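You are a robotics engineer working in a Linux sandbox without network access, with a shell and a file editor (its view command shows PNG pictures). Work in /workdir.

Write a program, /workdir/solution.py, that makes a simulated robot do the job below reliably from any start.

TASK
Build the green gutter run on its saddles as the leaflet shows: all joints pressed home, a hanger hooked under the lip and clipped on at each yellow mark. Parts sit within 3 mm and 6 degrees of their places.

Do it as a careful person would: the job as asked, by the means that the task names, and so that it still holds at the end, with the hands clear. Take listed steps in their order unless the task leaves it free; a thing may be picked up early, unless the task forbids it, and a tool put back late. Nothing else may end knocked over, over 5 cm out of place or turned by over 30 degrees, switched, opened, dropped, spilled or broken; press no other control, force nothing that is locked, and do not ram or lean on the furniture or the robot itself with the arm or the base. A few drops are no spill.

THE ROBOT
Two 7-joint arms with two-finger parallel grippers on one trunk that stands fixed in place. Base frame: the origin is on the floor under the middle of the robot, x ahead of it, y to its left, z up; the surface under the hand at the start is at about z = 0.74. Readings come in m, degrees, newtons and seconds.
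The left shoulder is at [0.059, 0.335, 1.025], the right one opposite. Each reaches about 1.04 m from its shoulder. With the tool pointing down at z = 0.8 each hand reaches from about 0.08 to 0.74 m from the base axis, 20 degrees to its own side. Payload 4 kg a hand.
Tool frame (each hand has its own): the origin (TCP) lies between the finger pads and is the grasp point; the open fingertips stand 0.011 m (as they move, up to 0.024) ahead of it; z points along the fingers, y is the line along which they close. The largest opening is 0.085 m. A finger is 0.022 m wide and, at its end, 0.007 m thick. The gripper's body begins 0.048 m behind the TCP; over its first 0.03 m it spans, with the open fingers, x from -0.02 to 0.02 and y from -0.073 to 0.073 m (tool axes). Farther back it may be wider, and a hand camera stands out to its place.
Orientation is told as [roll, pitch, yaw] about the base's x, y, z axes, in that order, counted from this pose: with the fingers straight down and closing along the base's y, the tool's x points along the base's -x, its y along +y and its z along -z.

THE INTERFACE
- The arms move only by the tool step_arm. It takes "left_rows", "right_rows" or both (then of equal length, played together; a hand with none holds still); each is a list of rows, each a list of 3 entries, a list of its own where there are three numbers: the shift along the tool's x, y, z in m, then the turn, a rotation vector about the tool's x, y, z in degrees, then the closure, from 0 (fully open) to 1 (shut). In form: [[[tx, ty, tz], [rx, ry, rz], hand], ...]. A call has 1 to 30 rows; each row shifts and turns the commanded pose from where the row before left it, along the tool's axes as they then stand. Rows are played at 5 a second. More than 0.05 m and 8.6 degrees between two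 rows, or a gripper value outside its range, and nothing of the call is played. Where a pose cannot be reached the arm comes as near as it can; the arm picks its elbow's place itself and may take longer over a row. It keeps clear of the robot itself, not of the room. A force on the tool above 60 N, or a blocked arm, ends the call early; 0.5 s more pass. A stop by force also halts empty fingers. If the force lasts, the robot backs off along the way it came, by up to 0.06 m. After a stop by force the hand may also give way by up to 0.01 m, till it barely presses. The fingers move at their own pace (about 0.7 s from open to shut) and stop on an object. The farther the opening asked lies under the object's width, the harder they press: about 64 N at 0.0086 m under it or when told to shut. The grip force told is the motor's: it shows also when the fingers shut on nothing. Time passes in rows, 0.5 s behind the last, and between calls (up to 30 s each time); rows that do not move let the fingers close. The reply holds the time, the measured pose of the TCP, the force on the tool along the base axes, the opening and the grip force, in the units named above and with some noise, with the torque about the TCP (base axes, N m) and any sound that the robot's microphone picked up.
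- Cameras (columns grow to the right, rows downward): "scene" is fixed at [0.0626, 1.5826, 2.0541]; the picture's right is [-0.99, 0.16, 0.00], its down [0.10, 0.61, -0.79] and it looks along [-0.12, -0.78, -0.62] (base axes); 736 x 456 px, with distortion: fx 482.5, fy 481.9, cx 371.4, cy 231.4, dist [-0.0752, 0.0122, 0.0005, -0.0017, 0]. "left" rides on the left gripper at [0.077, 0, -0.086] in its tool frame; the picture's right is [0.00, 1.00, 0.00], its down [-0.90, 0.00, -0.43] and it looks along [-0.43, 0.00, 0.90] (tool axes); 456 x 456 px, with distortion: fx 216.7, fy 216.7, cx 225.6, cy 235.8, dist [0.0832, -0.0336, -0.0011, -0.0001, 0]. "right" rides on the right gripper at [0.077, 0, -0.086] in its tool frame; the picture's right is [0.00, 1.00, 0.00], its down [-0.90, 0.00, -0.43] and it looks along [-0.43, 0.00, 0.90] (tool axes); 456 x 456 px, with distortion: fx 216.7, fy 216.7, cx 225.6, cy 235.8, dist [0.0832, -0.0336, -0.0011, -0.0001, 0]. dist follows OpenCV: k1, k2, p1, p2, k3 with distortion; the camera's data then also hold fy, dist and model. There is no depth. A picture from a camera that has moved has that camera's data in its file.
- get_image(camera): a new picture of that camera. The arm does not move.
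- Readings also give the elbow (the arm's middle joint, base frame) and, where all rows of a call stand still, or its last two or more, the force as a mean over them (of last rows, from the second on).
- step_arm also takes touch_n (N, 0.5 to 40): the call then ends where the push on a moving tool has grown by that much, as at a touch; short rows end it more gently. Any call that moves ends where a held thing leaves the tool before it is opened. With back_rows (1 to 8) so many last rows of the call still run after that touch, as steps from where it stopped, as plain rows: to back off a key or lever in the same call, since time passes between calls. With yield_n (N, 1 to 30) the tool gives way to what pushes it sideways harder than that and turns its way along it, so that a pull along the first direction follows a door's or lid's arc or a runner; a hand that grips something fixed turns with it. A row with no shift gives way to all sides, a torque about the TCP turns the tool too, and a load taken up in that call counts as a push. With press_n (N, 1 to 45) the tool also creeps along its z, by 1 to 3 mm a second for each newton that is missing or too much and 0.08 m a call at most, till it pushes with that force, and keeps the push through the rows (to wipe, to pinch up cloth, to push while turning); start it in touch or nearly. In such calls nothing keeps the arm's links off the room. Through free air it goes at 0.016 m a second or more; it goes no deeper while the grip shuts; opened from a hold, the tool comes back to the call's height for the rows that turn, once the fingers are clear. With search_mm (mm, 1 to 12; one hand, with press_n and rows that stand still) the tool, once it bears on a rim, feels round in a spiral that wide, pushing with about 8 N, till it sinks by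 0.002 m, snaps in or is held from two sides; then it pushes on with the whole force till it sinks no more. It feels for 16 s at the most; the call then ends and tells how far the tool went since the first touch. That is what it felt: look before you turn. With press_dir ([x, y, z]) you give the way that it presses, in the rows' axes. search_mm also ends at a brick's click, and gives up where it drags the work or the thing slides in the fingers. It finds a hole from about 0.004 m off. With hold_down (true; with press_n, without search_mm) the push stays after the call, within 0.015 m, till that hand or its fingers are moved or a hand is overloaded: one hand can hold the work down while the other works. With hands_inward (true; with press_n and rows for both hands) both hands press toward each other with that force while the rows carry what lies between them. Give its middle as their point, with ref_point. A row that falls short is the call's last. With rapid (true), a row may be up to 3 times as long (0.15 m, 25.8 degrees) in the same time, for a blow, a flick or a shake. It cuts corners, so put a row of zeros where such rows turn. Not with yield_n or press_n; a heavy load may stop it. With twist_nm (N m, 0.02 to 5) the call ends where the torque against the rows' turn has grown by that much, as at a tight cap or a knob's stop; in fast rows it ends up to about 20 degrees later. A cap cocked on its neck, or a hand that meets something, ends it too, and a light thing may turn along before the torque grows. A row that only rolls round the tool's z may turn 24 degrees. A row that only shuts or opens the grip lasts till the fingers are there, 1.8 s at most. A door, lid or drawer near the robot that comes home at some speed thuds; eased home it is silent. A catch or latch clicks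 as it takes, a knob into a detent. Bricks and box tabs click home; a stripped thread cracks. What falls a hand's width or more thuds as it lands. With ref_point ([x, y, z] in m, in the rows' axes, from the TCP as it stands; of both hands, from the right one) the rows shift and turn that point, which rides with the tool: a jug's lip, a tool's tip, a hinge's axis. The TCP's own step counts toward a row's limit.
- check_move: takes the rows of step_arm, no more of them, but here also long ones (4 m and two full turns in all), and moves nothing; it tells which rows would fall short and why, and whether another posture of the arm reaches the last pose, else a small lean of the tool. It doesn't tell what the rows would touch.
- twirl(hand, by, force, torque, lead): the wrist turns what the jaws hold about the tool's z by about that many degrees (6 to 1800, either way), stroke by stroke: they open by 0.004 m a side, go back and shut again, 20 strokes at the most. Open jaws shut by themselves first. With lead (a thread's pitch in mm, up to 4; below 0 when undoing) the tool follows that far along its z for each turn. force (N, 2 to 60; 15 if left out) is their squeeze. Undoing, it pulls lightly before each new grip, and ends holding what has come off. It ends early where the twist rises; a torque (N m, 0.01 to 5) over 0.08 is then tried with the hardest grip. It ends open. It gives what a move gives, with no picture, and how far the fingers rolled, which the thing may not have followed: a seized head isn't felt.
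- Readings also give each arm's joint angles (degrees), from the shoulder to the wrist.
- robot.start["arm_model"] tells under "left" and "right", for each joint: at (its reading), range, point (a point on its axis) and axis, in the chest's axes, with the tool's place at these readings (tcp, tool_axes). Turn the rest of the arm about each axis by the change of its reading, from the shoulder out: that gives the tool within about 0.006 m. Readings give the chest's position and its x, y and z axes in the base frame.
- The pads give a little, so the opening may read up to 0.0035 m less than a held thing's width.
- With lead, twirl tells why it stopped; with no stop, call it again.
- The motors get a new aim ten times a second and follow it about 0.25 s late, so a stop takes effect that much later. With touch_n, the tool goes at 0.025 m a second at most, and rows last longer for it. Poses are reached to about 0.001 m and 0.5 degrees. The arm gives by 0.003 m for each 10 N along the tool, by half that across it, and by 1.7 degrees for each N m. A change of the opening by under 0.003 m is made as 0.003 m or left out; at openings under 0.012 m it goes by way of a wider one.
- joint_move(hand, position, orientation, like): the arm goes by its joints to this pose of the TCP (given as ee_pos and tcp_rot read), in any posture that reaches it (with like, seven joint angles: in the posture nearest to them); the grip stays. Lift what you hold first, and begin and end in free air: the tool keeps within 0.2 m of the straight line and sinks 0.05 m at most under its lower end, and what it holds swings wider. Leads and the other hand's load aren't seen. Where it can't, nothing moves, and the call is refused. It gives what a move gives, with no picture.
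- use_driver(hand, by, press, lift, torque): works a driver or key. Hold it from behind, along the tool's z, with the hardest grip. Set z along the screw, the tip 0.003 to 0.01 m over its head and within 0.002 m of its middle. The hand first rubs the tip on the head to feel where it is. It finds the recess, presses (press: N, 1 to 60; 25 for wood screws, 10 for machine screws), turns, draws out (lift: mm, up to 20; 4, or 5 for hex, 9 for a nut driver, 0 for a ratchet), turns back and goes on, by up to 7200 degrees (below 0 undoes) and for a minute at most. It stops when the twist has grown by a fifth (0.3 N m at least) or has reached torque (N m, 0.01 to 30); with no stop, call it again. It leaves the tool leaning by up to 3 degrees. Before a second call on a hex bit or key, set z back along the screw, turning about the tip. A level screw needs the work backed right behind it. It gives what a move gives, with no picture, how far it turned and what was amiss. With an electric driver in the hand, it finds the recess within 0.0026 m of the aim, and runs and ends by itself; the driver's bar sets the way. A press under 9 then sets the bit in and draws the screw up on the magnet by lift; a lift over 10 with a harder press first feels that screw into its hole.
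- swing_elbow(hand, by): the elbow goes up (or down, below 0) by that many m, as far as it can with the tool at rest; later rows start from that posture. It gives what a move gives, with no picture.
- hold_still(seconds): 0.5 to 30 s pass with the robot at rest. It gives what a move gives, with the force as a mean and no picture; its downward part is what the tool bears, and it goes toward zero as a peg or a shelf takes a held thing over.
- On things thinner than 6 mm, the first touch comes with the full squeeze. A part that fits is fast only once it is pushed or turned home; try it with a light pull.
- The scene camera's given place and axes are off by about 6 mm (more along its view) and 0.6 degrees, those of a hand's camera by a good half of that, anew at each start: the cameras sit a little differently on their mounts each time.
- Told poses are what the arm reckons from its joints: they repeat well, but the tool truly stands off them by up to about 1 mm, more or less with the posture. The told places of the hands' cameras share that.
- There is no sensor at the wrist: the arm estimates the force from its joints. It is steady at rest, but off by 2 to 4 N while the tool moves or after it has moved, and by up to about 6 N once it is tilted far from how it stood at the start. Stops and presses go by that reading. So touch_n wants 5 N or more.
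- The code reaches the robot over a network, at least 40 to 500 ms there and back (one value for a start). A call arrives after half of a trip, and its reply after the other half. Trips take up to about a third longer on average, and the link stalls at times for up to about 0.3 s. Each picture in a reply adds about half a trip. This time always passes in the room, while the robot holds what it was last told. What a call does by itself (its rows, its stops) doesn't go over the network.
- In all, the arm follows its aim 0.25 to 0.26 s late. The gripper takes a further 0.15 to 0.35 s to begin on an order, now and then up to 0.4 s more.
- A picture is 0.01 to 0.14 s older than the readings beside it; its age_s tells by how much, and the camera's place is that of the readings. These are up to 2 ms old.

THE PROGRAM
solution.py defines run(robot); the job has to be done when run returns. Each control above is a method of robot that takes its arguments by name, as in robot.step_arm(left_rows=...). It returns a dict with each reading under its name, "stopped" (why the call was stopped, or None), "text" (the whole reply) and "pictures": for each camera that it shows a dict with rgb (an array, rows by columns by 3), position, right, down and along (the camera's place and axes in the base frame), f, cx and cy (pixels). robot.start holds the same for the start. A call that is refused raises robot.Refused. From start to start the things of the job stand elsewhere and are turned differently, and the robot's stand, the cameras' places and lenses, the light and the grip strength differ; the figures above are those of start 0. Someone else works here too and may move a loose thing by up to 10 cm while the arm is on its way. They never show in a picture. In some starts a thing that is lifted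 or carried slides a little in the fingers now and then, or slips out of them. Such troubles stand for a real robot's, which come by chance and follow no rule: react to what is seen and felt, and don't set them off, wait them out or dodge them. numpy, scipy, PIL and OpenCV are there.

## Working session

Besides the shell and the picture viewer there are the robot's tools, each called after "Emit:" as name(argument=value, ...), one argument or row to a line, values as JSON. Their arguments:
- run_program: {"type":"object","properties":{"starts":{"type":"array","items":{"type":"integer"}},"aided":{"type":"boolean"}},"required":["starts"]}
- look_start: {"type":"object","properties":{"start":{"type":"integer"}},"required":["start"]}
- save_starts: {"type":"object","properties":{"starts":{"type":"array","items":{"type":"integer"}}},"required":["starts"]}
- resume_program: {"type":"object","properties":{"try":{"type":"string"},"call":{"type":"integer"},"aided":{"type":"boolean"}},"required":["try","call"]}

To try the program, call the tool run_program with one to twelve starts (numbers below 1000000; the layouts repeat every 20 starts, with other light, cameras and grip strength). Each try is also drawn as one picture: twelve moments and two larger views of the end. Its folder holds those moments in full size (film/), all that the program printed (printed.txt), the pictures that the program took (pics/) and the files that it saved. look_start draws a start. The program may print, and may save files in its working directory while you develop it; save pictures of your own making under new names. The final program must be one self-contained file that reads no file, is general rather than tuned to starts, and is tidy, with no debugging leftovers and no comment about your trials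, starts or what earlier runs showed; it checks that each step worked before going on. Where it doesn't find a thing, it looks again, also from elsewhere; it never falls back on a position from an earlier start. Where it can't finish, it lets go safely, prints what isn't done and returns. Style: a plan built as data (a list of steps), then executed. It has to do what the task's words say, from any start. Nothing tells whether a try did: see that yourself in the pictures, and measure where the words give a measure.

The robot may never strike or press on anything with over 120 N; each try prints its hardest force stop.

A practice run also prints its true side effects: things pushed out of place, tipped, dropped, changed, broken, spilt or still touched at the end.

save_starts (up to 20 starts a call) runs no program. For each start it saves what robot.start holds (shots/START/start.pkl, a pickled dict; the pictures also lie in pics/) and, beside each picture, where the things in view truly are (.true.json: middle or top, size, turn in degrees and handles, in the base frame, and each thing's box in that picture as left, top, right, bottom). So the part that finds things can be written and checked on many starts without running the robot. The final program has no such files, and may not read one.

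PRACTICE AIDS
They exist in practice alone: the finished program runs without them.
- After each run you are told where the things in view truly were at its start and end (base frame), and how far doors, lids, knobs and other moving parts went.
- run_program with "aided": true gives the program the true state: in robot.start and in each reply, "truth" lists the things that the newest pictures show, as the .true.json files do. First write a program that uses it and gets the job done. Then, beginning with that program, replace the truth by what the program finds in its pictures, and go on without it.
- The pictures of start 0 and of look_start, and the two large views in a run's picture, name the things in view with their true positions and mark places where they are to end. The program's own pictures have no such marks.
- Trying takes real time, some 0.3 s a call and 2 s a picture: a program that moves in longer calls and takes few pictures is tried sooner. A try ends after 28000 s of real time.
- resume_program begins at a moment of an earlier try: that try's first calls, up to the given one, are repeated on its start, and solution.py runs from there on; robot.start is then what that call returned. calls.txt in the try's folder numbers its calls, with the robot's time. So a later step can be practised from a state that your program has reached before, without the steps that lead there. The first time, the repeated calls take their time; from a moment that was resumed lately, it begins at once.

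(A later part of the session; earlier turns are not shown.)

```bash
cd /workdir && cat src/h_bench.py
```

```text
# ---------------------------------------------------------------- looking and moving

# Places looked at first, for each hand: a spot on the board, the tool's lean about x and y, and its yaw.
SURVEY = [(((-90, 220), (0, 0, 90)), ((-90, -200), (0, 0, 90))),
          (((-110, 220), (0, -12, 180)), ((-110, -200), (0, 15, 180))),
          (((-70, 300), (0, 0, 270)), ((-90, -200), (25, 0, 270))),
          (((-110, 40), (20, 0, 270)), ((-90, -400), (0, 0, 270))),
          (((-110, 40), (0, 12, 180)), ((-110, -400), (0, -12, 180))),
          (((-110, 40), (-25, 0, 90)), ((-90, -400), (-25, 0, 90)))]


class Bench:
    """What is known of the things on the board, and the ways to look at them and to move among them."""

    def __init__(self, robot):
        self.rig = Rig(robot)
        self.left, self.right = self.rig.arms
        self.board, self.long = Thing("board", board_shape()), Thing("long gutter", gutter_shape(LONG, HOLE))
        self.parts, self.run = kit(), [self.long]  # run: all that is joined together
        self.home = None  # the long gutter's place in the board's frame
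        self.marks = []  # where along the run the hangers go
        self.posted = []  # hands that stand at the run to back it
        self.misses = []  # tool poses at which a grip has failed

    @property
    def things(self):
        return [thing for thing in (self.board, self.long, *self.parts) if thing.T is not None]

    @property
    def level(self):
        return self.board.T[2, 3] + BOARD_TOP

    @property
    def off_saddles(self):
        x, _, z = (inv(self.board.T @ self.home) @ self.long.T)[:3, 3]
        return abs(z) > 1 or abs(x) > 6

    def without(self, *things):
        return [thing for thing in self.things if thing not in things]

    def named(self, name):
        return next(part for part in self.parts if part.name == name)

    # ---- moving

    def way(self, arm, goal, sag=0):
        """Up, across and down to a tool pose, no higher than the things under the way call for."""
        margin = 6 if arm.load else 16
        relief, points = Relief(self.without(arm.load), margin), arm.bulk
        a, b, ways = stance(arm.aim), stance(goal), []
        for corners in ([], [np.r_[a[0], b[1:]]], [np.r_[b[0], a[1:]]]):
            stances, height = [a, *corners, b], max(a[2], b[2])
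            for p, q in zip(stances, stances[1:]):
                for s in np.linspace(p, q, int(np.linalg.norm((q - p) * (1, 1, 0, 2, 2, 2)) / 6) + 2):
                    height = max(height, s[2] + margin + sag - relief.room(apply(from_stance(s), points)))
            ways.append((height + 8 * len(corners), [from_stance(np.r_[s[:2], height, s[3:]]) for s in stances]))
        poses = [arm.aim, *min(ways, key=lambda entry: entry[0])[1], goal]
        return [T for last, T in zip(poses, poses[1:]) if max(apart(last, T)) > 0.5] or [goal]

    def travel(self, arm, goal, sag=0):
        """Takes a hand to a tool pose in free air, after the other hand has made room.

        sag is how much lower than believed its load may hang."""
        other = arm.other
        if not other.load and other not in self.posted and arm.sign * (goal[1, 3] - other.T[1, 3]) < 300:
            self.park(other)
        for afresh in (arm.twisted and not arm.load, True):
            if afresh:
                arm.go(at(z=max(0, self.level + 310 - arm.T[2, 3])) @ arm.aim)
                self.unwind(arm)
            try:
                arm.go(*self.way(arm, goal, sag), speed=150 if arm.load else 220)
            finally:
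                arm.note_free()
            if apart(arm.T, goal)[0] < 8 and apart(arm.T, goal)[1] < 4:
                return
            if afresh or "out of reach" not in self.rig.now["text"]:
                break
        raise Trouble(f"the {arm.side} hand does not reach its place")

    def unwind(self, arm):
        """Brings an arm to the posture in which its wrist can turn the tool freely both ways."""
        for x, y, z, lean in ((0.55, 0.22, 1.1, 15), (0.45, 0.3, 1.08, 0), (0.5, 0.35, 1.15, 0), (0.55, 0.4, 1.05, 10)):
            try:
                self.rig.call("joint_move", hand=arm.side, position=[x, arm.sign * y, z], orientation=[0, -lean, 180],
                              like=[0, 15, 0, 85, 0, 80, 0])
            except self.rig.robot.Refused:
                continue
            arm.note_free()
            return
        raise Trouble(f"the {arm.side} arm finds no way to its working posture")

    def park(self, arm):
        y, z = self.board.T[1:3, 3]
        arm.go(*self.way(arm, at(430, y - 100 + arm.sign * 450, z + 250) @ down(180)), speed=220)
        arm.note_free()

    def raise_hands(self):
        self.posted = []
        self.rig.go({arm: [at(z=max(0, self.level + 175 - arm.T[2, 3])) @ arm.aim] for arm in self.rig.arms}, speed=150)
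        for arm in self.rig.arms:
            arm.note_free()

    def withdraw(self, arm, by=70):
        arm.aim = arm.T
        arm.go(arm.aim @ at(z=-by), speed=100)
        arm.note_free()

    # ---- looking

    def viewpoint(self, arm, spot, lean_and_yaw, distance=265):
        """A tool pose, as near as can be to this lean, from which the camera has a spot amid its clear field."""
        relief = Relief(self.things, 20)
        changes = [(x, y, far) for x in range(-30, 31, 10) for y in range(-30, 31, 10) for far in range(0, 150, 15)]
        for x, y, far in sorted(changes, key=lambda change: np.hypot(*change[:2]) + change[2] / 5):
            back = -EYE - (distance + far) * vec(-0.15, 0, 0.99)
            T = from_stance(np.r_[spot, vec(x, y, 0) + lean_and_yaw]) @ at(*back)
            if arm.reaches(T) and relief.room(apply(T, hand_shape(85).cloud)) > 15:
                return T
        raise Trouble(f"the {arm.side} hand cannot look there")

    def find_board(self):
        views = list(self.rig.first_views)
        for arm in self.rig.arms:
            self.unwind(arm)
        for shift in (0, 170, -170):
            self.rig.go({arm: [at(500, arm.sign * 220 + shift, 1120) @ leaning(28)] for arm in self.rig.arms})
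            views += [self.rig.look(arm) for arm in self.rig.arms]
            search = Search(views, [], vec(250, -550, 780), vec(900, 650, 890), 5)
            if search.find([self.long, self.board], 788) > GLIMPSED:
                return
        raise Trouble("the long gutter is not in sight")

    def survey(self):
        self.find_board()
        views = {arm: [] for arm in self.rig.arms}
        for stations in SURVEY:
            self.rig.go({arm: [self.viewpoint(arm, apply(self.board.T, (*spot, BOARD_TOP)), attitude, 280)]
                         for arm, (spot, attitude) in zip(views, stations)}, pause=2)
            for arm in views:
                views[arm].append(self.rig.look(arm))
        for arm in views:
            arm.note_free()
        self.take_stock(views)
        self.inspect()  # the run's place is noted from where it is checked later, so that the views' errors cancel
        self.home = inv(self.board.T) @ self.long.T

    def take_stock(self, views):
        """Calibrates the cameras and finds everything, from each hand's views."""
        xs, ys = np.meshgrid(*(np.arange(low + 6, high - 6) for low, high in (BOARD_X, BOARD_Y)), indexing="ij")
        grid = apply(self.board.T, np.stack([xs, ys, np.full_like(xs, BOARD_TOP)], -1))
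        for arm in views:
            arm.camera.wood = np.median([view.wood_tone() for view in views[arm]], axis=0)
        level = np.mean([calibrate(arm.camera, views[arm], grid, self.level) for arm in views])
        views = sum(views.values(), [])
        heading = np.degrees(np.arctan2(self.board.T[1, 0], self.board.T[0, 0]))
        self.board.T = self.long.T = at(*self.board.T[:2, 3], level - BOARD_TOP) @ turn("z", heading)
        fit([self.long, self.board], views, [], vec(8, 8, 0.01, 0.001, 0.001, 2), reaches=(12, 9, 5, 3, 2))
        fit([self.board], views, self.things, vec(2, 2, 0.01, 0.001, 0.001, 0.5))
        if self.track_run(views) < SEEN:
            raise Trouble("the long gutter is not where it seemed to be")
        self.home = inv(self.board.T) @ self.long.T
        for cap in (part for part in self.parts if part.slot is not None):
            cap.T = self.board.T @ cap.slot
            if fit([cap], views, self.things, vec(4, 2, 1, 3, 1, 2)) < SEEN:
                cap.T = None
        search = self.search(views, self.things)
        for part in self.parts:
            if part.T is None:
                if search.find([part], self.level) > FOUND:
                    search.strike_out(part)
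                else:
                    part.T = None
        self.marks = yellow_marks(self.long, views, self.without(self.long))

    def search(self, views, known, middle=None):
        if middle is None:
            points = apply(self.board.T, self.board.shape.cloud)
            return Search(views, known, points.min(axis=0) - (30, 30, 0), points.max(axis=0) + (30, 30, 60))
        return Search(views, known, np.r_[middle[:2] - 190, self.level - 15], np.r_[middle[:2] + 190, self.level + 160])

    def place_run(self, T):
        self.long.T = T
        for part in self.run[1:]:
            part.T = T @ part.seat

    def track_run(self, views, slack=vec(1.5, 2.5, 0.01, 0.001, 0.001, 0.3), **how):
        """Corrects where the run lies, by its green parts."""
        before, green = self.long.T, [thing for thing in self.run if GREEN in thing.shape.stuff]
        agree = fit(green, views, self.things, slack, before @ at(20, -80, 0), **how)
        self.place_run(self.long.T if agree > SEEN else before)
        return agree

    def inspect(self):
        """Looks along the run, and finds it and the board anew: the run may have slid, rolled or been knocked aside."""
        views = []
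        for ys, attitude in (((150, -200), (0, -25, 180)), ((60, -340), (0, 0, 180))):
            goals = {arm: self.viewpoint(arm, apply(self.board.T, (0, y, 0)), attitude, 290)
                     for arm, y in zip(self.rig.arms, ys)}
            for arm in goals:
                if arm.sign * (arm.T[1, 3] - goals[arm.other][1, 3]) < 180:  # it stands in the other hand's way
                    self.travel(arm, goals[arm])
            self.rig.go({arm: self.way(arm, goal) for arm, goal in goals.items()})
            for arm in goals:
                arm.note_free()
                views.append(self.rig.look(arm))
        fit([self.board], views, self.things, vec(4, 6, 0.01, 0.001, 0.001, 1), reaches=(9, 5, 3, 2))
        home, tried = self.board.T @ self.home, []
        y = (inv(home) @ self.long.T)[1, 3]
        flat, free = vec(4, 6, 0.01, 0.001, 0.001, 1), vec(5, 6, 3, 1, 5, 1.5)
        for start, slack in (*((at(y=y + by), flat) for by in (0, -15, -30, -45, 15)),
                             (at(6, y, 3) @ turn("y", -6), free), (at(-6, y, 3) @ turn("y", 6), free)):
            self.place_run(home @ start)
            agree = self.track_run(views, slack)
            if slack is flat or apart(home, self.long.T)[1] > 3:
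                tried.append((agree, self.long.T))
            if agree > 0.5 and slack is flat:
                break
        if max(agree for agree, _ in tried) < SEEN:
            for guess in self.search(views, self.without(*self.run)).guesses(self.long.shape):
                self.place_run(guess)
                tried.append((self.track_run(views, vec(9, 12, 9, 5, 9, 5), reaches=(15, 12, 9, 5, 3, 2)), self.long.T))
        agree, T = max(tried, key=lambda entry: entry[0])
        self.place_run(T)
        if agree < SEEN:
            raise Trouble("the run is not seen on its saddles")
        return views

    def check_run(self):
        self.inspect()
        if self.off_saddles:
            raise Trouble("the run has been pushed off its saddles")

    def sight(self, arm):
        """Looks at what a hand holds, which may have slid in the fingers, and at the run."""
        view, part, before = self.rig.look(arm), arm.load, arm.load.T
        if arm.likeness.follow(view, part, arm.T) < 0.45:
            part.T = before
            if not part.shape.is_round:  # a round part centres itself in its hole
                raise Trouble(f"the {part.name} is not seen in the hand")
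        arm.held = inv(arm.T) @ part.T
        self.track_run([view])

    def sight_across(self, arm):
        """Lets the other hand look at a held cap, which the hand's own camera sees only edge on."""
        cap, other = arm.load, arm.other
        other.jaws(OPEN)
        self.travel(other, self.viewpoint(other, cap.middle, (38 * arm.sign, 0, 180), 290))
        views, before, middle = [self.rig.look(other)], cap.T, at(*cap.shape.middle)
        self.track_run(views)
        starts = [[at(z=-slide) @ before] for slide in (0, 8, 16, 24, 32)]
        if best_fit([cap], starts, views, self.things, vec(3, 0.2, 4, 2, 4, 0.2), 0.6, reaches=(9, 5, 3, 2)) < SEEN:
            cap.T = before
            raise Trouble(f"the {cap.name} is not seen in the hand")
        slide = unscrew(inv(before @ middle) @ cap.T @ middle) * (1, 0, 1, 0, 1, 0)  # the pads keep it in its plane
        cap.T = before @ middle @ screw(slide) @ inv(middle)
        arm.held = inv(arm.T) @ cap.T

    def sight_swing(self, arm):
        """Looks how far a cap that is pinched by its flared rim has swung about the fingertips."""
        cap, pivot = arm.load, at(*apply(arm.T, (0, 0, fingertip(0) - 4)))
        starts = [[pivot @ turn("z", swing) @ inv(pivot) @ cap.T] for swing in (0, 10, -10)]
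        if best_fit([cap], starts, [self.rig.look(arm)], self.things, vec(1, 2, 2, 6, 3, 6), frame=pivot,
                    reaches=(12, 9, 5, 3, 2)) > GLIMPSED:
            arm.held = inv(arm.T) @ cap.T

    def seek(self, part):
        """Looks for a part around where it was, then all over the board."""
        places = [] if part.last_seen is None else [apply(part.last_seen, part.shape.middle)]
        places += [apply(self.board.T, (-70, y, 0)) for y in (250, 30, -200, -420)]
        for place in places:
            arm = self.left if place[1] > 0 else self.right
            arm.jaws(OPEN)
            views = []
            for attitude in ((-10, 0, 270), (0, -25, 180), (0, 10, 180), (10, 0, 90)):
                self.travel(arm, self.viewpoint(arm, np.r_[place[:2], self.level], attitude, 300))
                views.append(self.rig.look(arm))
            self.track_run(views)
            search = self.search(views, self.things, place)
            tried = [(search.find([part], self.level) + 0.05, part.T)]
            if tried[0][0] < 0.5 or part.shape.is_cage:
                lying = [T for rest, _ in part.rests[1:] for T in search.guesses(part.shape, self.level, rest, 2)]
                tried.append((search.find([part], hunches=[part.last_seen, *lying]), part.T))
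            agree, part.T = max(tried, key=lambda entry: entry[0])
            alike = [other for other in self.without(part) if other.name == part.name]
            if agree > FOUND and all(np.linalg.norm(part.middle - other.middle) > 12 for other in alike):
                # A cage's rings alone seem to fit however it lies.
                if not part.shape.is_cage or fit_wires(part, views, self.without(part)):
                    if part.shape.is_round:  # one of its grips is then level, should it lie on its side
                        part.T = spun_like(part.T, turn("y", -90))
                    return
            part.T = None
        raise Trouble(f"the {part.name} is not in sight")
```

```bash
cd /workdir && cat src/j_steps.py
```

```text
# ---------------------------------------------------------------- the steps

SIDE = 15.0  # from the TCP to the flat side of the open gripper
SADDLE = -238.0  # the near face of the short gutter's first saddle
HARDEST = 54  # the most that a joint is pressed with
ATTEMPTS = 5  # at each step
HOOKING = [(-30, 110, 30), (-36, 64, 30), (-47, 63.5, 30), (-52, 65, 30), (-56.5, 67, 22), (-59, 67.5, 15),
           (-58, 67.5, 8), (-55, 67, 4), (-54, 67, 0)]  # the way of a hanger's heel: x, z and tilt


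def hanger_place(y, x, z, tilt):
    """A hanger whose heel, the foot of its hook, is at this place, with its back end raised by the tilt."""
    return at(x, y, z) @ turn("y", -tilt) @ at(58.5, 0, -6)


class Job(Handling):

    # ---- pressing

    def along(self, arm, by):
        """The arm's aim, shifted along the run."""
        return at(*(by * self.long.T[:3, 1])) @ arm.aim

    def end_post(self, arm, yaw, end, gap):
        """Where the side of an open gripper stands square before an end of the run."""
        return self.long.T @ at(8, end + arm.sign * (SIDE + gap), -5) @ down(yaw)

    def stand_by(self, arm, yaw, end):
        arm.jaws(OPEN)
        self.travel(arm, at(z=125) @ self.end_post(arm, yaw, end, 13))
        if self.track_run([self.rig.look(arm)]) < GLIMPSED and arm is self.left:
            raise Trouble("the long gutter is not where it should be")
        post = self.end_post(arm, yaw, end, 13)
        arm.go(at(z=125) @ post, at(z=30) @ post, speed=100)
        if arm.go(post, touch_n=14, may_stop=True):
            raise Trouble("something is in the way at the gutter's end")
        arm.tare()
        self.posted.append(arm)

    def squeeze(self, part, share=1.0, square=(), most=HARDEST):
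        """Both hands press toward each other, harder and harder, until a part snaps home. Returns whether it did.

        With a share under 1, the right hand takes only that much of the push and a saddle the rest.
        The hands that are to stay square work against the tilt that the push gives them."""
        arms, attitudes = self.rig.arms, {arm: arm.aim[:3, :3] for arm in square}
        span = self.left.T[1, 3] - self.right.T[1, 3]
        try:
            for want in range(5, most + 1, 4):
                if self.rig.snaps or self.left.T[1, 3] - self.right.T[1, 3] < span - 22:
                    break
                pushes = vec(*(arm.sign * arm.force @ self.long.T[:3, 1] for arm in arms))
                steps = (0.7 * (want * vec(1, share) - (pushes if share < 1 else pushes.mean()))).clip(-3, 4)
                # An arm that lags far behind its aim soon counts as blocked, so the last push is a brief one.
                last = most == HARDEST and (want > most - 4 or max(apart(arm.T, arm.aim)[0] for arm in arms) > 32)
                if last:
                    steps = max(most - pushes[0], 8) * vec(1, share ** 0.5)
                goals = {arm: self.along(arm, -arm.sign * step) for arm, step in zip(arms, steps.clip(None, 20))}
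                for arm, attitude in attitudes.items():
                    goals[arm] = goals[arm] @ screw(0.7 * unscrew(pose(rotation=arm.T[:3, :3].T @ attitude)))
                ways = {arm: [T] for arm, T in goals.items()}
                if self.rig.go(ways, speed=100 if last else 15, pause=2, may_stop=True) or last:
                    break
        finally:
            if self.rig.snaps:
                self.join(part)
            self.rig.go({arm: [arm.T] for arm in self.rig.arms}, speed=40, pause=2, may_stop=True)
        return part in self.run

    def press_home(self, arm, part, **how):
        """Lifts a sleeve that has come in low till it bears the gutter's end, which sets its height, and presses it on.

        Returns whether it snapped."""
        for _ in range(3):
            arm.go(at(z=4.5) @ arm.aim, speed=10)
            if self.squeeze(part, **how):
                return True
        return False

    def press_down(self, arm, is_home):
        """Presses straight down, harder and harder, until a part is home. Returns whether it is."""
        start = arm.aim
        for _ in range(14):
            if is_home() or arm.force[2] > HARDEST or arm.go(at(z=-4) @ arm.aim, speed=25, may_stop=True):
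                break
        home = is_home()
        arm.go(start, speed=60, may_stop=True)
        return home

    def join(self, part):
        """Counts a part as fixed to the run."""
        part.T = self.long.T @ part.seat
        self.run.append(part)
        self.rig.snaps = 0
        for arm in self.rig.arms:
            arm.load, arm.trail = None, []

    def lies_at(self, part, place, within):
        if part.T is None:
            self.seek(part)
        return part.shape.gap(part.T, self.long.T @ place) < within

    # ---- the leaflet's steps

    def put_joiner(self, joiner):
        """The joiner is held by its lip, and a saddle backs its floor against the other hand's push."""
        left, right = self.rig.arms
        self.take([joiner], [right], [joiner.seat])
        self.stand_by(left, 90, LONG)
        self.bring(right, at(0, -38, -2) @ joiner.seat)
        left.go(self.end_post(left, 90, LONG, 0), speed=20)
        self.slide_on(right, at(z=-2) @ joiner.seat)
        self.shift_run(SADDLE + JOINER + 4 - (inv(self.board.T) @ self.long.T @ joiner.seat)[1, 3])
        if not self.press_home(right, joiner, share=0.53):
            raise Trouble("the joiner does not snap")
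        # The press leaves a strain in the grip that can spring the joint; it is let out while the joint is kept shut.
        left.go(self.along(left, -7), speed=15)
        self.let_go(right)
        self.withdraw(right)
        left.go(self.along(left, 17), speed=20)
        self.place_run(self.long.T @ at(y=-2))
        self.raise_hands()

    def shift_run(self, by):
        """Both hands, which have the run between them, slide it along its saddles."""
        self.rig.go({arm: [self.along(arm, by)] for arm in self.rig.arms}, speed=30, pause=2)
        self.place_run(self.long.T @ at(y=by))

    def slide_on(self, arm, place):
        """Slides the held part along the run into its place, against the other hand.

        Where its rim catches, it is drawn back and tried a little to one side."""
        clear, goal = arm.aim, self.tool_for(arm, place)
        for x, z in ((0, 0), (2, 0), (-2, 0), (0, 2), (2, 2), (-2, 2), (0, -2)):
            aside = at(*self.long.T[:3, :3] @ (x, 0, z))
            arm.go(*([aside @ clear] if x or z else []), aside @ goal, speed=20, pause=2)
            held_apart = sum(hand.sign * (hand.T[1, 3] - hand.aim[1, 3]) for hand in self.rig.arms)
            if held_apart < 7:
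                if x or z:
                    arm.go(goal, speed=10)
                return
            arm.go(aside @ clear, speed=30)
        raise Trouble(f"the {arm.load.name} catches on the way in")

    def put_short(self, short):
        left, right = self.rig.arms
        if not self.lies_at(short, at(y=-4) @ short.seat, 6):
            self.take([short], [right], [short.seat])
            self.stand_by(left, 90, LONG)
            astray = inv(self.board.T @ self.home) @ self.long.T
            saddled = inv(astray) @ at(y=astray[1, 3] - 38) @ short.seat
            self.bring(right, at(z=16) @ saddled)
            right.go(self.tool_for(right, at(z=1.5) @ saddled), touch_n=8, may_stop=True)
            if not self.lies_at(short, saddled, 5):
                raise Trouble("the short gutter does not sink into its saddles")
            right.go(self.tool_for(right, at(0, -36, 1) @ short.seat), speed=20)
            left.go(self.end_post(left, 90, LONG, 0), speed=20)
            self.slide_on(right, at(0, -2, 0.5) @ short.seat)
            self.let_go(right)
            self.withdraw(right)
        else:
            self.stand_by(left, 90, LONG)
            left.go(self.end_post(left, 90, LONG, 0), speed=20)
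        end = (inv(self.long.T) @ short.T)[1, 3] - SHORT
        self.stand_by(right, 270, end)
        right.go(self.end_post(right, 270, end, 0), speed=20)
        self.shift_run(2 - (inv(self.board.T @ self.home) @ self.long.T)[1, 3])
        if not self.squeeze(short):
            raise Trouble("the short gutter does not snap")
        self.rig.go({arm: [self.along(arm, arm.sign * 10)] for arm in self.rig.arms}, speed=30)
        self.raise_hands()

    def read_marks(self):
        for lean, y in ((-35, 0), (-25, 0), (-35, -160), (-35, 160)):
            arm = self.left if y > 0 else self.right
            self.travel(arm, self.viewpoint(arm, apply(self.long.T, (40, y - 257 * (y == 0), 0)), (0, lean, 180), 220))
            views = [self.rig.look(arm)]
            self.track_run(views)
            for gutter in (self.long, self.named("short gutter")):
                for mark in yellow_marks(gutter, views, self.without(gutter)):
                    mark += (inv(self.long.T) @ gutter.T)[1, 3]
                    if all(abs(mark - known) > 20 for known in self.marks):
                        self.marks = sorted([*self.marks, mark])
            if len(self.marks) == 3:
                return
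        raise Trouble("the three yellow marks are not found")

    def put_hanger(self, number):
        y = self.marks[number]
        way = [hanger_place(y, *point) for point in HOOKING]
        hangers = [part for part in self.loose if part.name == "hanger"]
        strayed = [part for part in hangers if part.last_seen is not None]
        arm = self.take(strayed[:1] or hangers, self.rig.arms, [way[0], way[-1]])
        hanger = arm.load
        hanger.seat = hanger_place(y, -55, 67.5, 0)
        self.bring(arm, way[0])
        arm.go(self.tool_for(arm, way[1]), speed=60)
        self.aim_at(arm, way[1])
        arm.go(*(self.tool_for(arm, place) for place in way[2:4]), speed=20, pause=0)
        self.sight(arm)
        arm.go(*(self.tool_for(arm, place) for place in way[3:6]), speed=20, spin=10, pause=0)
        self.sight(arm)
        if np.linalg.norm(arm.force) > 12:
            raise Trouble("the hanger's hook does not go under the lip")
        for place in way[5:]:
            arm.creep(self.tool_for(arm, place), speed=20, spin=10)
        arm.creep(at(z=-5) @ arm.aim, speed=25)
        arm.go(arm.T, speed=40)
        self.let_go(arm)
        self.press_clip(arm, hanger)

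    def press_clip(self, arm, hanger):
        """Presses a hooked hanger's clip down over the back wall with the shut fingertips, which feel its height."""
        hanger.T = self.long.T @ hanger.seat
        top = hanger.T @ at(61, 0, 30) @ leaning(15) @ at(z=-fingertip(0))
        self.withdraw(arm, 50)
        arm.jaws(0)
        arm.settle(at(z=20) @ top, speed=100)
        arm.tare()
        arm.go(at(z=-4) @ top, speed=25)
        clipped = self.press_down(arm, lambda: arm.force[2] > 18 and abs(arm.T[2, 3] - top[2, 3]) < 2.5)
        self.withdraw(arm, 60)
        if not clipped:
            hanger.lose()
            raise Trouble("the hanger does not clip on")
        self.join(hanger)

    def carry_inward(self, arm):
        """Takes a round part low over the board to the gutter's front: lifted near an edge, it could fall off."""
        x, y, z = (inv(self.long.T) @ arm.load.T)[:3, 3]
        if z > BOARD_TOP + 20 or np.hypot(x + 105, y - HOLE[1]) < 70:
            return
        relief, highest = Relief(self.without(arm.load), 6), arm.aim[2, 3] + 45
        clear_of_run = [at(*self.long.T[:3, :3] @ (-160 - x, 0, 8)) @ arm.aim] if x > -140 else []
        at_front = [self.tool_for(arm, at(front, HOLE[1], BOARD_TOP + 8)) for front in (-105, -120, -140)]
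        for goals in clear_of_run, at_front:
            for goal in filter(arm.reaches, goals):
                if relief.room(apply(goal, arm.bulk)) > 6 and all(T[2, 3] < highest for T in self.way(arm, goal)):
                    self.travel(arm, goal)
                    break

    def lower_into(self, arm, heights):
        """Lowers the held part, by sight, through these heights over its seat and on till it is borne."""
        part = arm.load
        self.carry_inward(arm)
        self.travel(arm, self.tool_for(arm, at(z=heights[0]) @ part.seat))
        for height in heights[1:]:
            self.aim_at(arm, at(z=height) @ part.seat)
        arm.go(self.tool_for(arm, part.seat), touch_n=9, may_stop=True)
        arm.go(arm.T, speed=20)
        if not self.lies_at(part, part.seat, 13):
            raise Trouble(f"the {part.name} does not go in")

    def put_outlet(self, outlet):
        if not self.lies_at(outlet, outlet.seat, 8):
            arm = self.take([outlet], self.rig.arms, [outlet.seat])
            self.lower_into(arm, (125, 90, 36))
            self.let_go(arm, 66)
            outlet.T = self.long.T @ outlet.seat
            arm.go(outlet.T @ at(z=70) @ down(180), speed=60)
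        else:
            arm = min(self.rig.arms, key=lambda arm: arm.stretch(outlet.T @ down(180)))
            self.travel(arm, outlet.T @ at(z=150) @ down(180))
        arm.jaws(44)
        arm.go(outlet.T @ at(z=65) @ down(180), speed=60)
        arm.tare()
        arm.go(outlet.T @ at(z=33 + fingertip(44)) @ down(180), speed=25)
        if not self.press_down(arm, lambda: self.rig.snaps > 0):
            outlet.lose()
            raise Trouble("the outlet does not snap")
        self.join(outlet)
        self.withdraw(arm, 100)
        self.check_run()  # a fingertip that slides off the flange takes the run along

    def put_strainer(self, strainer):
        if not self.lies_at(strainer, strainer.seat, 4):
            arm = self.take([strainer], self.rig.arms, [strainer.seat])
            self.lower_into(arm, (115, 70, 28))
            self.let_go(arm, 68)
            self.withdraw(arm)
            agree = fit([strainer], [self.rig.look(arm)], self.things, vec(2, 2, 5, 4, 4, 0.1))
            if agree < SEEN or not self.lies_at(strainer, strainer.seat, 5):
                strainer.lose()
                raise Trouble("the strainer is not seen in the outlet")
        self.join(strainer)

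    def carry_cap(self, arm):
        """Takes a cap to the run's end so low that, should it slip, it meets the board before it leaves the pads."""
        cap = arm.load
        place = at(0, arm.sign * 45, -2) @ cap.seat
        for _ in range(4):
            stand, way = arm.aim, self.way(arm, self.tool_for(arm, place))
            if arm.go(*way, touch_n=9, may_stop=True):
                arm.go(way[0], speed=30)
            else:
                self.sight_across(arm)
                if cap.shape.gap(arm.held, inv(arm.grip.tool)) < 10:
                    arm.trail = []
                    return
                stand = self.long.T @ at(z=cap.slot[2, 3] + 2) @ place @ arm.grip.tool
            arm.go(at(z=-2) @ stand, touch_n=7, may_stop=True)
            self.let_go(arm, 13)
            arm.settle(stand, speed=30)
            self.grasp(cap, arm, arm.grip, stand)
        raise Trouble(f"the {cap.name} keeps sliding in the fingers")

    def press_cap(self, arm):
        """Presses a held cap on, while the other hand backs the run. If it does not snap, it is drawn back."""
        cap, other = arm.load, arm.other
        if arm is self.left:
            end = self.named("short gutter").seat[1, 3] - SHORT
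            self.stand_by(other, 90, end)
            other.go(self.end_post(other, 90, end, 0), speed=20)
        else:
            self.hold(other, cap_grips(self.named("left cap")))
        arm.settle(self.tool_for(arm, at(0, arm.sign * 22, -2) @ cap.seat), speed=40, spin=10)
        arm.tare()
        self.slide_on(arm, at(0, arm.sign * 1.5, -2) @ cap.seat)
        low = arm.T[2, 3]
        snapped = self.press_home(arm, cap, square=[arm], most=45)
        arm.go(at(z=low + 3 - arm.T[2, 3]) @ arm.aim, speed=10)
        if snapped:
            self.let_go(arm, 15)
        else:
            arm.go(self.tool_for(arm, at(0, arm.sign * 45, 1) @ cap.seat), speed=30)
        if arm is self.left:
            other.go(self.along(other, -10), speed=30)
        else:
            other.jaws(15)
        return snapped

    def put_cap(self, cap):
        arm = self.take([cap], [self.left if cap.name == "left cap" else self.right], [cap.seat])
        for _ in range(3):  # it may slide in the fingers after it has been looked at
            self.carry_cap(arm)
            if self.press_cap(arm):
                return self.raise_hands()
            self.posted = []
            self.withdraw(arm.other)
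        raise Trouble(f"the {cap.name} does not snap")

    def carry_run(self, goal):
        """Both hands, which hold the run, take it to a pose in step with each other."""
        start, six = self.long.T, unscrew(inv(self.long.T) @ goal)
        shares = np.linspace(0, 1, int(self.long.shape.gap(start, goal) / 3) + 2)[1:]
        moves = [start @ screw(share * six) @ inv(start) for share in shares]
        self.rig.go({arm: [move @ arm.aim for move in moves] for arm in self.rig.arms}, pause=0)
        self.place_run(goal)

    def centre_run(self, within=1.2):
        """Sets the run back where the long gutter lay at first, with a hand on the back wall near each end."""
        for leeway in (0, 0.5, 1, 1.5):
            self.inspect()
            home = self.board.T @ self.home
            if max(part.shape.gap(part.T, home @ inv(self.long.T) @ part.T) for part in self.run) < within + leeway:
                return
            far = (-310, -225) if self.named("short gutter") in self.run else ()
            for arm, ys in (self.left, (70, 0, -30) if far else (140, 70, 0)), (self.right, far or (-95,)):
                cap = self.named(f"{arm.side} cap")
                self.hold(arm, wall_grips(ys) + (cap_grips(cap) if cap in self.run else []))
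            goals = {arm: home @ inv(self.long.T) @ arm.T for arm in self.rig.arms}
            if self.off_saddles:  # it has to go over their cheeks
                lifted = at(z=max(8, 16 + home[2, 3] - self.long.T[2, 3])) @ self.long.T
                for T in lifted, at(z=14) @ home, at(z=3) @ home:
                    self.carry_run(T)
            for _ in range(5):
                for arm in goals:
                    arm.aim = arm.T
                self.rig.go({arm: [T] for arm, T in goals.items()}, speed=15, spin=10, pause=2)
                if max(apart(arm.T, T)[0] for arm, T in goals.items()) < 0.7:
                    break
            self.place_run(home)
            self.release_run()
        raise Trouble("the run does not come to lie in its place")

    def stand_clear(self):
        """Backs both hands out and lays down what they hold."""
        for arm in sorted(self.rig.arms, key=lambda arm: bool(arm.load)):
            if arm.load:
                arm.retrace()
            elif arm.trail:
                arm.aim = arm.T
                arm.jaws(max(arm.width, 18))
                self.withdraw(arm)
        if self.home is not None:
            self.raise_hands()
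        for arm in self.rig.arms:
            if arm.load:
                self.put_down(arm)
            arm.jaws(OPEN)

    def count_losses(self):
        """After a joint has come apart: finds the part that has to be put on again."""
        views = self.inspect()
        ends = [part for part in self.run[1:] if part.slot is not None]
        gone = [cap for cap in ends if fit([cap], views, self.things, vec(1, 1, 1, 1, 1, 1)) < SEEN]
        for part in gone or [part for part in self.run if part.name in ("joiner", "short gutter")][-1:]:
            self.run.remove(part)
            part.lose()
        self.rig.snaps = self.rig.pops = 0

    def recover(self):
        """Makes ready for another attempt: the hands empty, the run on its saddles."""
        self.stand_clear()
        if self.rig.pops:
            self.count_losses()
        if self.home is not None:
            self.centre_run(6)


@dataclass
class Step:
    what: str
    action: Callable
    part: str = None  # the part that it puts on the run
    number: int = None  # which hanger
    failures: int = 0
    finished: bool = False

    def done(self, job):
        if self.part is None:
            return self.finished
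        return sum(part.name == self.part for part in job.run) > (self.number or 0)

    def carry_out(self, job):
        arguments = [] if self.part is None else [job.named(self.part) if self.number is None else self.number]
        self.action(job, *arguments)
        if job.rig.pops:
            raise Trouble("a joint has come apart")
        self.finished = True


def plan():
    return [Step("find the board and the parts", Job.survey),
            Step("press the joiner onto the long gutter", Job.put_joiner, "joiner"),
            Step("press the short gutter into the joiner", Job.put_short, "short gutter"),
            Step("find the yellow marks", Job.read_marks),
            *(Step(f"hook and clip on hanger {number + 1}", Job.put_hanger, "hanger", number) for number in range(3)),
            Step("press the outlet into its hole", Job.put_outlet, "outlet"),
            Step("set the strainer into the outlet", Job.put_strainer, "strainer"),
            Step("press on the left cap", Job.put_cap, "left cap"),
            Step("press on the right cap", Job.put_cap, "right cap"),
            Step("set the run in its place on the saddles", Job.centre_run)]


def execute(job, steps):
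    """Carries out the steps in their order; after a trouble it goes on with the first one that is not done."""
    troubled, refused = False, job.rig.robot.Refused
    while todo := [step for step in steps if not step.done(job)]:
        step = todo[0]
        if step.failures == ATTEMPTS:
            with suppress(Trouble, refused):
                job.stand_clear()
            print("not done:", "; ".join(step.what for step in todo))
            return
        try:
            if troubled:
                job.recover()
            else:
                step.carry_out(job)
            troubled = False
        except (Trouble, refused) as trouble:
            print(f"{step.what}: {trouble}")
            troubled = True
            step.failures += 1
    print("the gutter run is built")


def run(robot):
    execute(Job(robot), plan())
```

```bash
cd /workdir && cat src/a_base.py src/g_parts.py src/e_search.py
```

```text
"""Builds the green gutter run on its saddles.

Lengths are in mm, angles in degrees and forces in N. A pose is a 4 x 4 matrix. The gutter's
parts share one frame: x across the run toward the back wall, y along it, z up from its floor.
"""
from contextlib import suppress
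from dataclasses import dataclass
from functools import cache
from typing import Callable

import cv2
import numpy as np
from scipy.linalg import eigh
from scipy.ndimage import label
from scipy.optimize import least_squares, minimize
from scipy.spatial import cKDTree
from scipy.spatial.transform import Rotation as Rot


class Trouble(Exception):
    """Something did not go as planned."""


# ---------------------------------------------------------------- geometry

def vec(*values):
    return np.array(values, float)


def unit(v):
    return v / np.maximum(np.linalg.norm(v, axis=-1, keepdims=True), 1e-9)


def pose(place=(0, 0, 0), rotation=np.eye(3)):
    T = np.eye(4)
    T[:3, :3], T[:3, 3] = rotation, place
    return T


def at(x=0.0, y=0.0, z=0.0):
    return pose((x, y, z))


def turn(axis, degrees):
    return pose(rotation=Rot.from_euler(axis, degrees, degrees=True).as_matrix())


def screw(six):
    """The pose of a shift and a rotation vector (radians)."""
    return pose(six[:3], Rot.from_rotvec(six[3:]).as_matrix())


def unscrew(T):
    return np.r_[T[:3, 3], Rot.from_matrix(T[:3, :3]).as_rotvec()]


def inv(T):
    return np.linalg.inv(T)


def apply(T, points):
    return np.asarray(points, float) @ T[:3, :3].T + T[:3, 3]


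def apart(A, B):
    """Distance and angle between two poses."""
    six = unscrew(inv(A) @ B)
    return np.linalg.norm(six[:3]), np.degrees(np.linalg.norm(six[3:]))


def down(yaw):
    """The tool with its fingers down. Its camera is on the +x side at 180, on the +y side at 270."""
    return turn("z", yaw) @ turn("y", 180)


def stance(T):
    """A tool pose as place, lean and yaw: straight lines in these keep the wrist away from its stop."""
    lean = unit(np.cross((0, 0, -1), T[:3, 2])) * np.arccos(np.clip(-T[2, 2], -1, 1))
    side = Rot.from_rotvec(-lean).apply(T[:3, 1])
    return np.r_[T[:3, 3], np.degrees(lean[:2]), np.degrees(np.arctan2(-side[0], side[1])) % 360]


def lean_of(T):
    return np.degrees(np.arccos(np.clip(-T[2, 2], -1, 1)))


def from_stance(s):
    return screw(np.r_[s[:3], np.radians(s[3:5]), 0]) @ down(s[5])


# ---------------------------------------------------------------- the parts and their grips

SEEN = 0.3  # the share of a thing's edges that must agree with a picture
FOUND = 0.36  # the same, where nothing else tells that it is there
GLIMPSED = 0.18  # the same, where the camera's place is known only roughly or little of the thing is in view


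@dataclass(eq=False)
class Grip:
    tool: np.ndarray  # the tool's pose in the part's frame
    opening: float  # on the way in
    shut: float = 0.0  # what is asked of the jaws to hold it
    width: float = 2.0  # what they then read

    @cache
    def weakness(self, shape):
        """A cost that grows as the pads cover less of a part, and as the part's weight pulls farther from them."""
        x, y, z = apply(inv(self.tool), shape.cloud).T
        tip = fingertip(self.width)
        covered = (np.abs(x) < 11) & (z < tip) & (z > tip - 38) & (np.abs(np.abs(y) - self.width / 2) < 3)
        lever = np.linalg.norm(apply(inv(self.tool), shape.middle)[[0, 2]])
        return 400 / max(covered.sum(), 1) + lever / 4


def leaning(lean, yaw=180):
    """Fingers down, with the wrist leaned toward the front of the gutter."""
    return turn("y", -lean) @ down(yaw)


def wall_grips(ys):
    return [Grip(at(62.5, y, 70) @ turn("x", lean) @ down(270), 18) for lean in (0, 15, -15, 30, -30) for y in ys]


def cap_grips(cap):
    """Holds on the plate of a cap that is on the run, in the long gutter's frame."""
    inward = np.sign(cap.shape.middle[1])
    return [Grip(cap.seat @ at(15, inward, z) @ leaning(lean), 20) for z in (78, 84) for lean in (0, 10, 20)]


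def pinches(*spots):
    """Grips from all round each spot, given as its place, the axis along which the fingers close, and its width."""
    across = {"x": turn("z", 90), "y": np.eye(4), "z": turn("x", 90)}
    return [Grip(at(*place) @ across[axis] @ turn("y", angle) @ turn("z", side) @ at(z=-ahead),
                 min(width + 15, OPEN), width - 4 if width > 30 else 0, width)
            for ahead in (2, 10, 17, 23, 28) for place, axis, width in spots
            for angle in range(0, 360, 15) for side in (0, 180)]


@dataclass(eq=False)
class Part(Thing):
    name: str
    shape: Shape
    seat: np.ndarray  # its place in the long gutter's frame
    grips: list  # those with which it is put on the run, the best first
    pinches: list  # those with which it can be turned over or moved aside
    rests: list  # how it may be laid down, the best first, each with the tilt from which it falls into that
    slot: np.ndarray = None  # a cap's place in the board's frame: it stands only there
    T: np.ndarray = None  # unknown until it is found
    last_seen: np.ndarray = None  # its pose before it was lost

    def lose(self):
        self.last_seen, self.T = self.T, None

    def twins(self, step):
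        """The poses that are the same as the one it has: a round part's spins, in these steps."""
        return [self.T @ turn("z", spin) for spin in range(0, 360, step if self.shape.is_round else 360)]


def kit():
    """The parts that are to be put on the long gutter."""
    upright, on_back, on_ends = np.eye(4), turn("z", 90) @ turn("y", 90), (turn("x", 90), turn("x", -90))
    joiner = Part("joiner", joiner_shape(), at(y=-161), [Grip(at(-65.3, -13.5, 94.5) @ down(270), 18)],
                  pinches(((66, 0, 70), "x", 2), *(((66, y, 45), "x", 2) for y in (-14, 14, -20, 20)),
                          *(((22, y, -3), "z", 2) for y in (-14, 14)),
                          ((60, 0, 45), "y", 59), ((22, 0, 3), "y", 59), ((-40, 0, 40), "y", 59)),
                  [(upright, 25), (on_back, 25), *((end, 15) for end in on_ends)])
    short = Part("short gutter", gutter_shape(SHORT), at(y=-257), wall_grips((0, -30, 30)),
                 pinches(*(((62.5, y, 70), "x", 2) for y in (0, -60, 60)),
                         *(((62.5, y, 45), "x", 2) for y in (-78, 78)), *(((22, y, 0), "z", 2) for y in (-78, 78))),
                 [(upright, 30), (on_back, 30), *((end, 5) for end in on_ends)])
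    hangers = [Part("hanger", hanger_shape(), None,
                    [Grip(at(x, 0, 29) @ leaning(lean), opening, width=22)
                     for opening in (40, 32) for x in (5, 12, -2) for lean in (15, 10, 20, 25, 30, 5)],
                    pinches(((15, 0, 18), "y", 22), ((-35, 0, 10), "y", 22), ((50, 0, 15), "y", 22),
                            *(((60, y, 20), "x", 5) for y in (-5, 5)), *(((-60, y, 15), "x", 5) for y in (-5, 5)),
                            *(((-25, y, 2), "z", 2) for y in (-4, 4))),
                    [(upright, 20), *((side, 30) for side in on_ends)]) for _ in range(3)]
    outlet = Part("outlet", outlet_shape(), at(*HOLE, -27.5),
                  [Grip(at(z=41) @ leaning(lean), 72, 50, 57) for lean in (10, 0, 20)],
                  pinches(((0, 0, 30), "y", 57), ((0, 0, 12), "y", 46), ((0, 12, 16.5), "z", 33)),
                  [(upright, 30), (on_back, 30)])
    strainer = Part("strainer", strainer_shape(), at(*HOLE, -15.5),
                    [Grip(at(z=z) @ leaning(lean), 72, 53, 55) for z in (48, 60) for lean in (10, 0, 20)],
                    pinches(((0, 0, 40), "y", 55), ((0, 0, 38), "z", 75)), [(upright, 10), (on_back, 50)])
    caps = [Part(name, cap_shape(-out), at(y=seat), [Grip(at(17, -out, 68) @ leaning(0), 20)],
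                 pinches(*(((66, -9 * out, z), "x", 2) for z in (45, 70)),
                         ((15, -out, 70), "y", 2), ((-66, -7 * out, 75), "z", 26)),
                 [(upright, 0), (turn("x", -90 * out), 75)], at(2, slot, -31.8))
            for name, out, seat, slot in (("left cap", 1, 162.2, 274), ("right cap", -1, -354, -473))]
    return [joiner, short, *hangers, outlet, strainer, *caps]


def spun_like(T, other):
    """A round part's pose, spun about its axis to face the same way as the other pose."""
    x = inv(T)[:3, :3] @ other[:3, 0]
    return T @ turn("z", np.degrees(np.arctan2(x[1], x[0])))


# ---------------------------------------------------------------- searching

KINDS = ((WIRE,), (GREEN,), (GREY,), (METAL, WIRE, WHITE), (BLACK, HAND))  # stuffs that look alike
KIND = np.array([next((k for k, kind in enumerate(KINDS) if stuff in kind), -1) for stuff in range(len(TONE))])


def climb(scores, turns, places, reach, rng):
    """Lets each of many poses take the best of some random steps of this reach. Returns them with their scores."""
    parent = np.repeat(np.arange(len(places)), 16)
    steps = rng.normal(size=(len(parent), 6)) * reach
    steps[::16] = 0
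    turns, places = Rot.from_rotvec(steps[:, 3:]) * turns[parent], places[parent] + steps[:, :3]
    score = scores(turns, places).reshape(-1, 16)
    best = score.argmax(axis=1) + 16 * np.arange(len(score))
    return turns[best], places[best], score.max(axis=1)


def coarse_rays(view):
    """Unit rays through every third pixel of a view, and the size of their grid."""
    uv = np.stack(np.meshgrid(*(np.arange(1, size, 3) for size in view.rgb.shape[1::-1])), -1)
    return unit(view.rays(uv)), uv.shape[:2]


def fit_wires(cage, views, others):
    """Turns a cage, whose middle is roughly known, any way till its wires run along the lines in the views.

    Returns whether they then do."""
    rng, (ends, is_ring), fields = np.random.default_rng(0), cage_wires(), []
    for view in views:
        eye, (rays, grid) = view.T[:3, 3], coarse_rays(view)
        far = np.linalg.norm(cage.middle - eye)
        clear = cast(eye, far * rays, [*others, *view.near])[1].reshape(grid) > 0.93
        xx, xy, yy = (cv2.Sobel(cv2.GaussianBlur(view.blue, (0, 0), 0.8), -1, 2 - k, k) / 4 for k in range(3))
        grain = -cv2.GaussianBlur(edge_field(view), (0, 0), 1.3)  # unlike the rings, the bars are too fine to see
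        weight = cv2.resize(np.float32(clear), view.blue.shape[::-1])[..., None] * np.float32(far / view.lens[0, 0])
        fields.append(np.dstack([grain, grain + 3 * np.dstack([xx - yy, 2 * xy])]) * weight)

    def scores(turns, places):
        points, total = (ends - cage.shape.middle)[:, None] @ turns.inv().as_matrix() + places[:, None], 0
        for view, field in zip(views, fields):
            start, end = view.pixels(points)
            way, lines = (end - start) @ (1, 1j), sample(field, start)
            lines = np.where(is_ring[:, None], lines[..., 2:], lines[..., :2]) @ (1, -1j)
            total += np.mean((lines * way ** 2).real / (np.abs(way) + 1e-6), axis=1)
        return total

    turns, places = Rot.from_quat(rng.normal(size=(300, 4))), np.tile(cage.middle, (300, 1))
    for size in (5, 4, 3, 2.5, 2, 2, 1.5, 1, 1, 0.7, 0.5, 0.3):
        turns, places, score = climb(scores, turns, places, size * vec(1, 1, 1, 0.04, 0.04, 0.04), rng)
        fit_wires.all = score, turns, places  # DEV
        best = np.argsort(-score)[:int(0.7 * len(score))]
        turns, places = turns[best], places[best]
    cage.T = pose(places[0], turns[0].as_matrix()) @ at(*-cage.shape.middle)
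    return score.max() > 0.03 * len(views)


class Search:
    """A box of cells, each with how much the views agree that it holds each kind of stuff.

    What the known things hide or account for is left out."""

    def __init__(self, views, known, low, high, cell=3.5):
        self.views, self.known, self.low, self.cell = views, list(known), low, cell
        axes = (np.arange(a, b, cell, np.float32) for a, b in zip(low, high))
        cells = np.stack(np.meshgrid(*axes, indexing="ij"), -1)
        total, count = np.zeros((*cells.shape[:3], len(KINDS)), np.float32), np.zeros(cells.shape[:3], np.float32)
        for view in views:
            eye, (rays, grid) = view.T[:3, 3], coarse_rays(view)
            stuff, depth, _ = (a.reshape(grid) for a in cast(eye, 100 * rays, [*known, *view.near]))
            unlike = np.sum(((view.tones[:, :, None] - TONE) / SPREAD) ** 2, axis=-1)
            odds = (1 + unlike / 5) ** -4 / SPREAD.prod(axis=1)
            like = np.stack([odds[..., kind].sum(axis=-1) / odds.sum(axis=-1) for kind in KINDS], -1)
            like[..., KIND[WIRE]] = (view.mesh / 0.07 - 0.35).clip(0, 1)
            told = cv2.dilate(np.float32(np.dstack([np.isin(stuff, kind) for kind in KINDS])), np.ones((3, 3)))
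            like = np.float32(like * (1 - cv2.resize(told, view.blue.shape[::-1])))
            for k, slab in enumerate(cells):
                uv = view.pixels(slab)
                free = sample(100 * depth.clip(0, 20), uv / 3)
                seen = view.shows(uv) & (np.linalg.norm(slab - eye, axis=-1) < 6 + free)
                total[k] += seen[..., None] * sample(like, uv)
                count[k] += seen
        mean = np.ascontiguousarray(np.moveaxis(total, -1, 0) / np.maximum(count, min(len(views), 2)))
        field = [level - 0.8 * cv2.GaussianBlur(level, (0, 0), 15 / cell) for level in mean ** 1.5]
        self.field = np.pad(field, ((0, 0), (1, 1), (1, 1), (1, 1)), constant_values=-0.1)

    def guesses(self, shape, level=None, rest=np.eye(4), count=8):
        """The likeliest poses of a shape: in this rest on this level, or with no level, turned any way."""
        rng, field, resting = np.random.default_rng(0), self.field, level is not None
        picked = rng.permutation(len(shape.cloud))[:400]
        cloud = np.float32(shape.cloud[picked] - shape.middle)
        normals, kinds = shape.normals[shape.cloud_face[picked]], KIND[shape.stuff[shape.cloud_face[picked]]]

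        def scores(turns, places, n=400):
            matrices, places = np.float32(turns.as_matrix()), np.float32((places - self.low) / self.cell + 1.5)
            out = []
            for part in np.array_split(np.arange(len(places)), len(places) // 2000 + 1):
                cells = (matrices[part] @ (cloud[:n].T / self.cell) + places[part, :, None]).astype(int)
                upper = np.where(matrices[part, 2] @ normals[:n].T > 0.2, kinds[:n, 0], kinds[:n, 1])
                index = np.ravel_multi_index((upper, *cells.swapaxes(0, 1)), field.shape, mode="clip")
                out.append(field.take(index).mean(axis=1))
            return np.concatenate(out)

        n = 150000 if resting else 600000
        odds = field[np.bincount(kinds[:, 1]).argmax()].clip(0).ravel().astype(float) ** 2 + 1e-12
        spots = np.column_stack(np.unravel_index(rng.choice(len(odds), n, p=odds / odds.sum()), field.shape[1:]))
        turns = Rot.from_euler("z", rng.uniform(0, 7, (n, 1))) if resting else Rot.from_quat(rng.normal(size=(n, 4)))
        turns = turns * Rot.from_matrix(rest[:3, :3])
        places = self.low + (spots - 1) * self.cell - turns.apply(cloud[rng.integers(len(cloud), size=n)])
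        if resting:
            places[:, 2] = level - apply(rest, shape.cloud - shape.middle)[:, 2].min()
        best = np.argsort(-scores(turns, places, 80))[:300]
        turns, places = turns[best], places[best]
        for size in (10, 7, 5, 4, 3, 2, 1.5, 1):
            reach = size * (vec(1, 1, 0, 0, 0, 0.015) if resting else vec(1, 1, 1, 0.03, 0.03, 0.03))
            turns, places, score = climb(scores, turns, places, reach, rng)
        found = []
        for k in np.argsort(-score):
            for spin in (0, 180):
                guess = pose(places[k], turns[k].as_matrix()) @ inv(rest) @ turn("z", spin) @ rest @ at(*-shape.middle)
                if len(found) < count and all(shape.gap(guess, other) > 15 for other in found):
                    found.append(guess)
        return found

    def find(self, things, level=None, hunches=()):
        """Puts the first thing, and the others at the same pose, where they agree best with the views."""
        slack, reaches = (vec(12, 12, 12, 30, 30, 30), (15, 12)) if level is None else (vec(6, 6, 0.1, 0.5, 0.5, 8), ())
        guesses = *hunches, *self.guesses(things[0].shape, level)
        starts = [[guess] * len(things) for guess in guesses if guess is not None]
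        return best_fit(things, starts, self.views, self.known, slack, reaches=(*reaches, 9, 5, 3, 2), doubt=6)

    def strike_out(self, thing):
        """Takes a thing that has been found out of the search."""
        self.known.append(thing)
        cells = np.unique(((apply(thing.T, thing.shape.cloud) - self.low) / self.cell + 1.5).astype(int), axis=0)
        for step in np.ndindex(5, 5, 5):
            x, y, z = (cells + step - 2).clip(0, np.array(self.field.shape[1:]) - 1).T
            self.field[:, x, y, z] = self.field[:, x, y, z].clip(None, 0)
```

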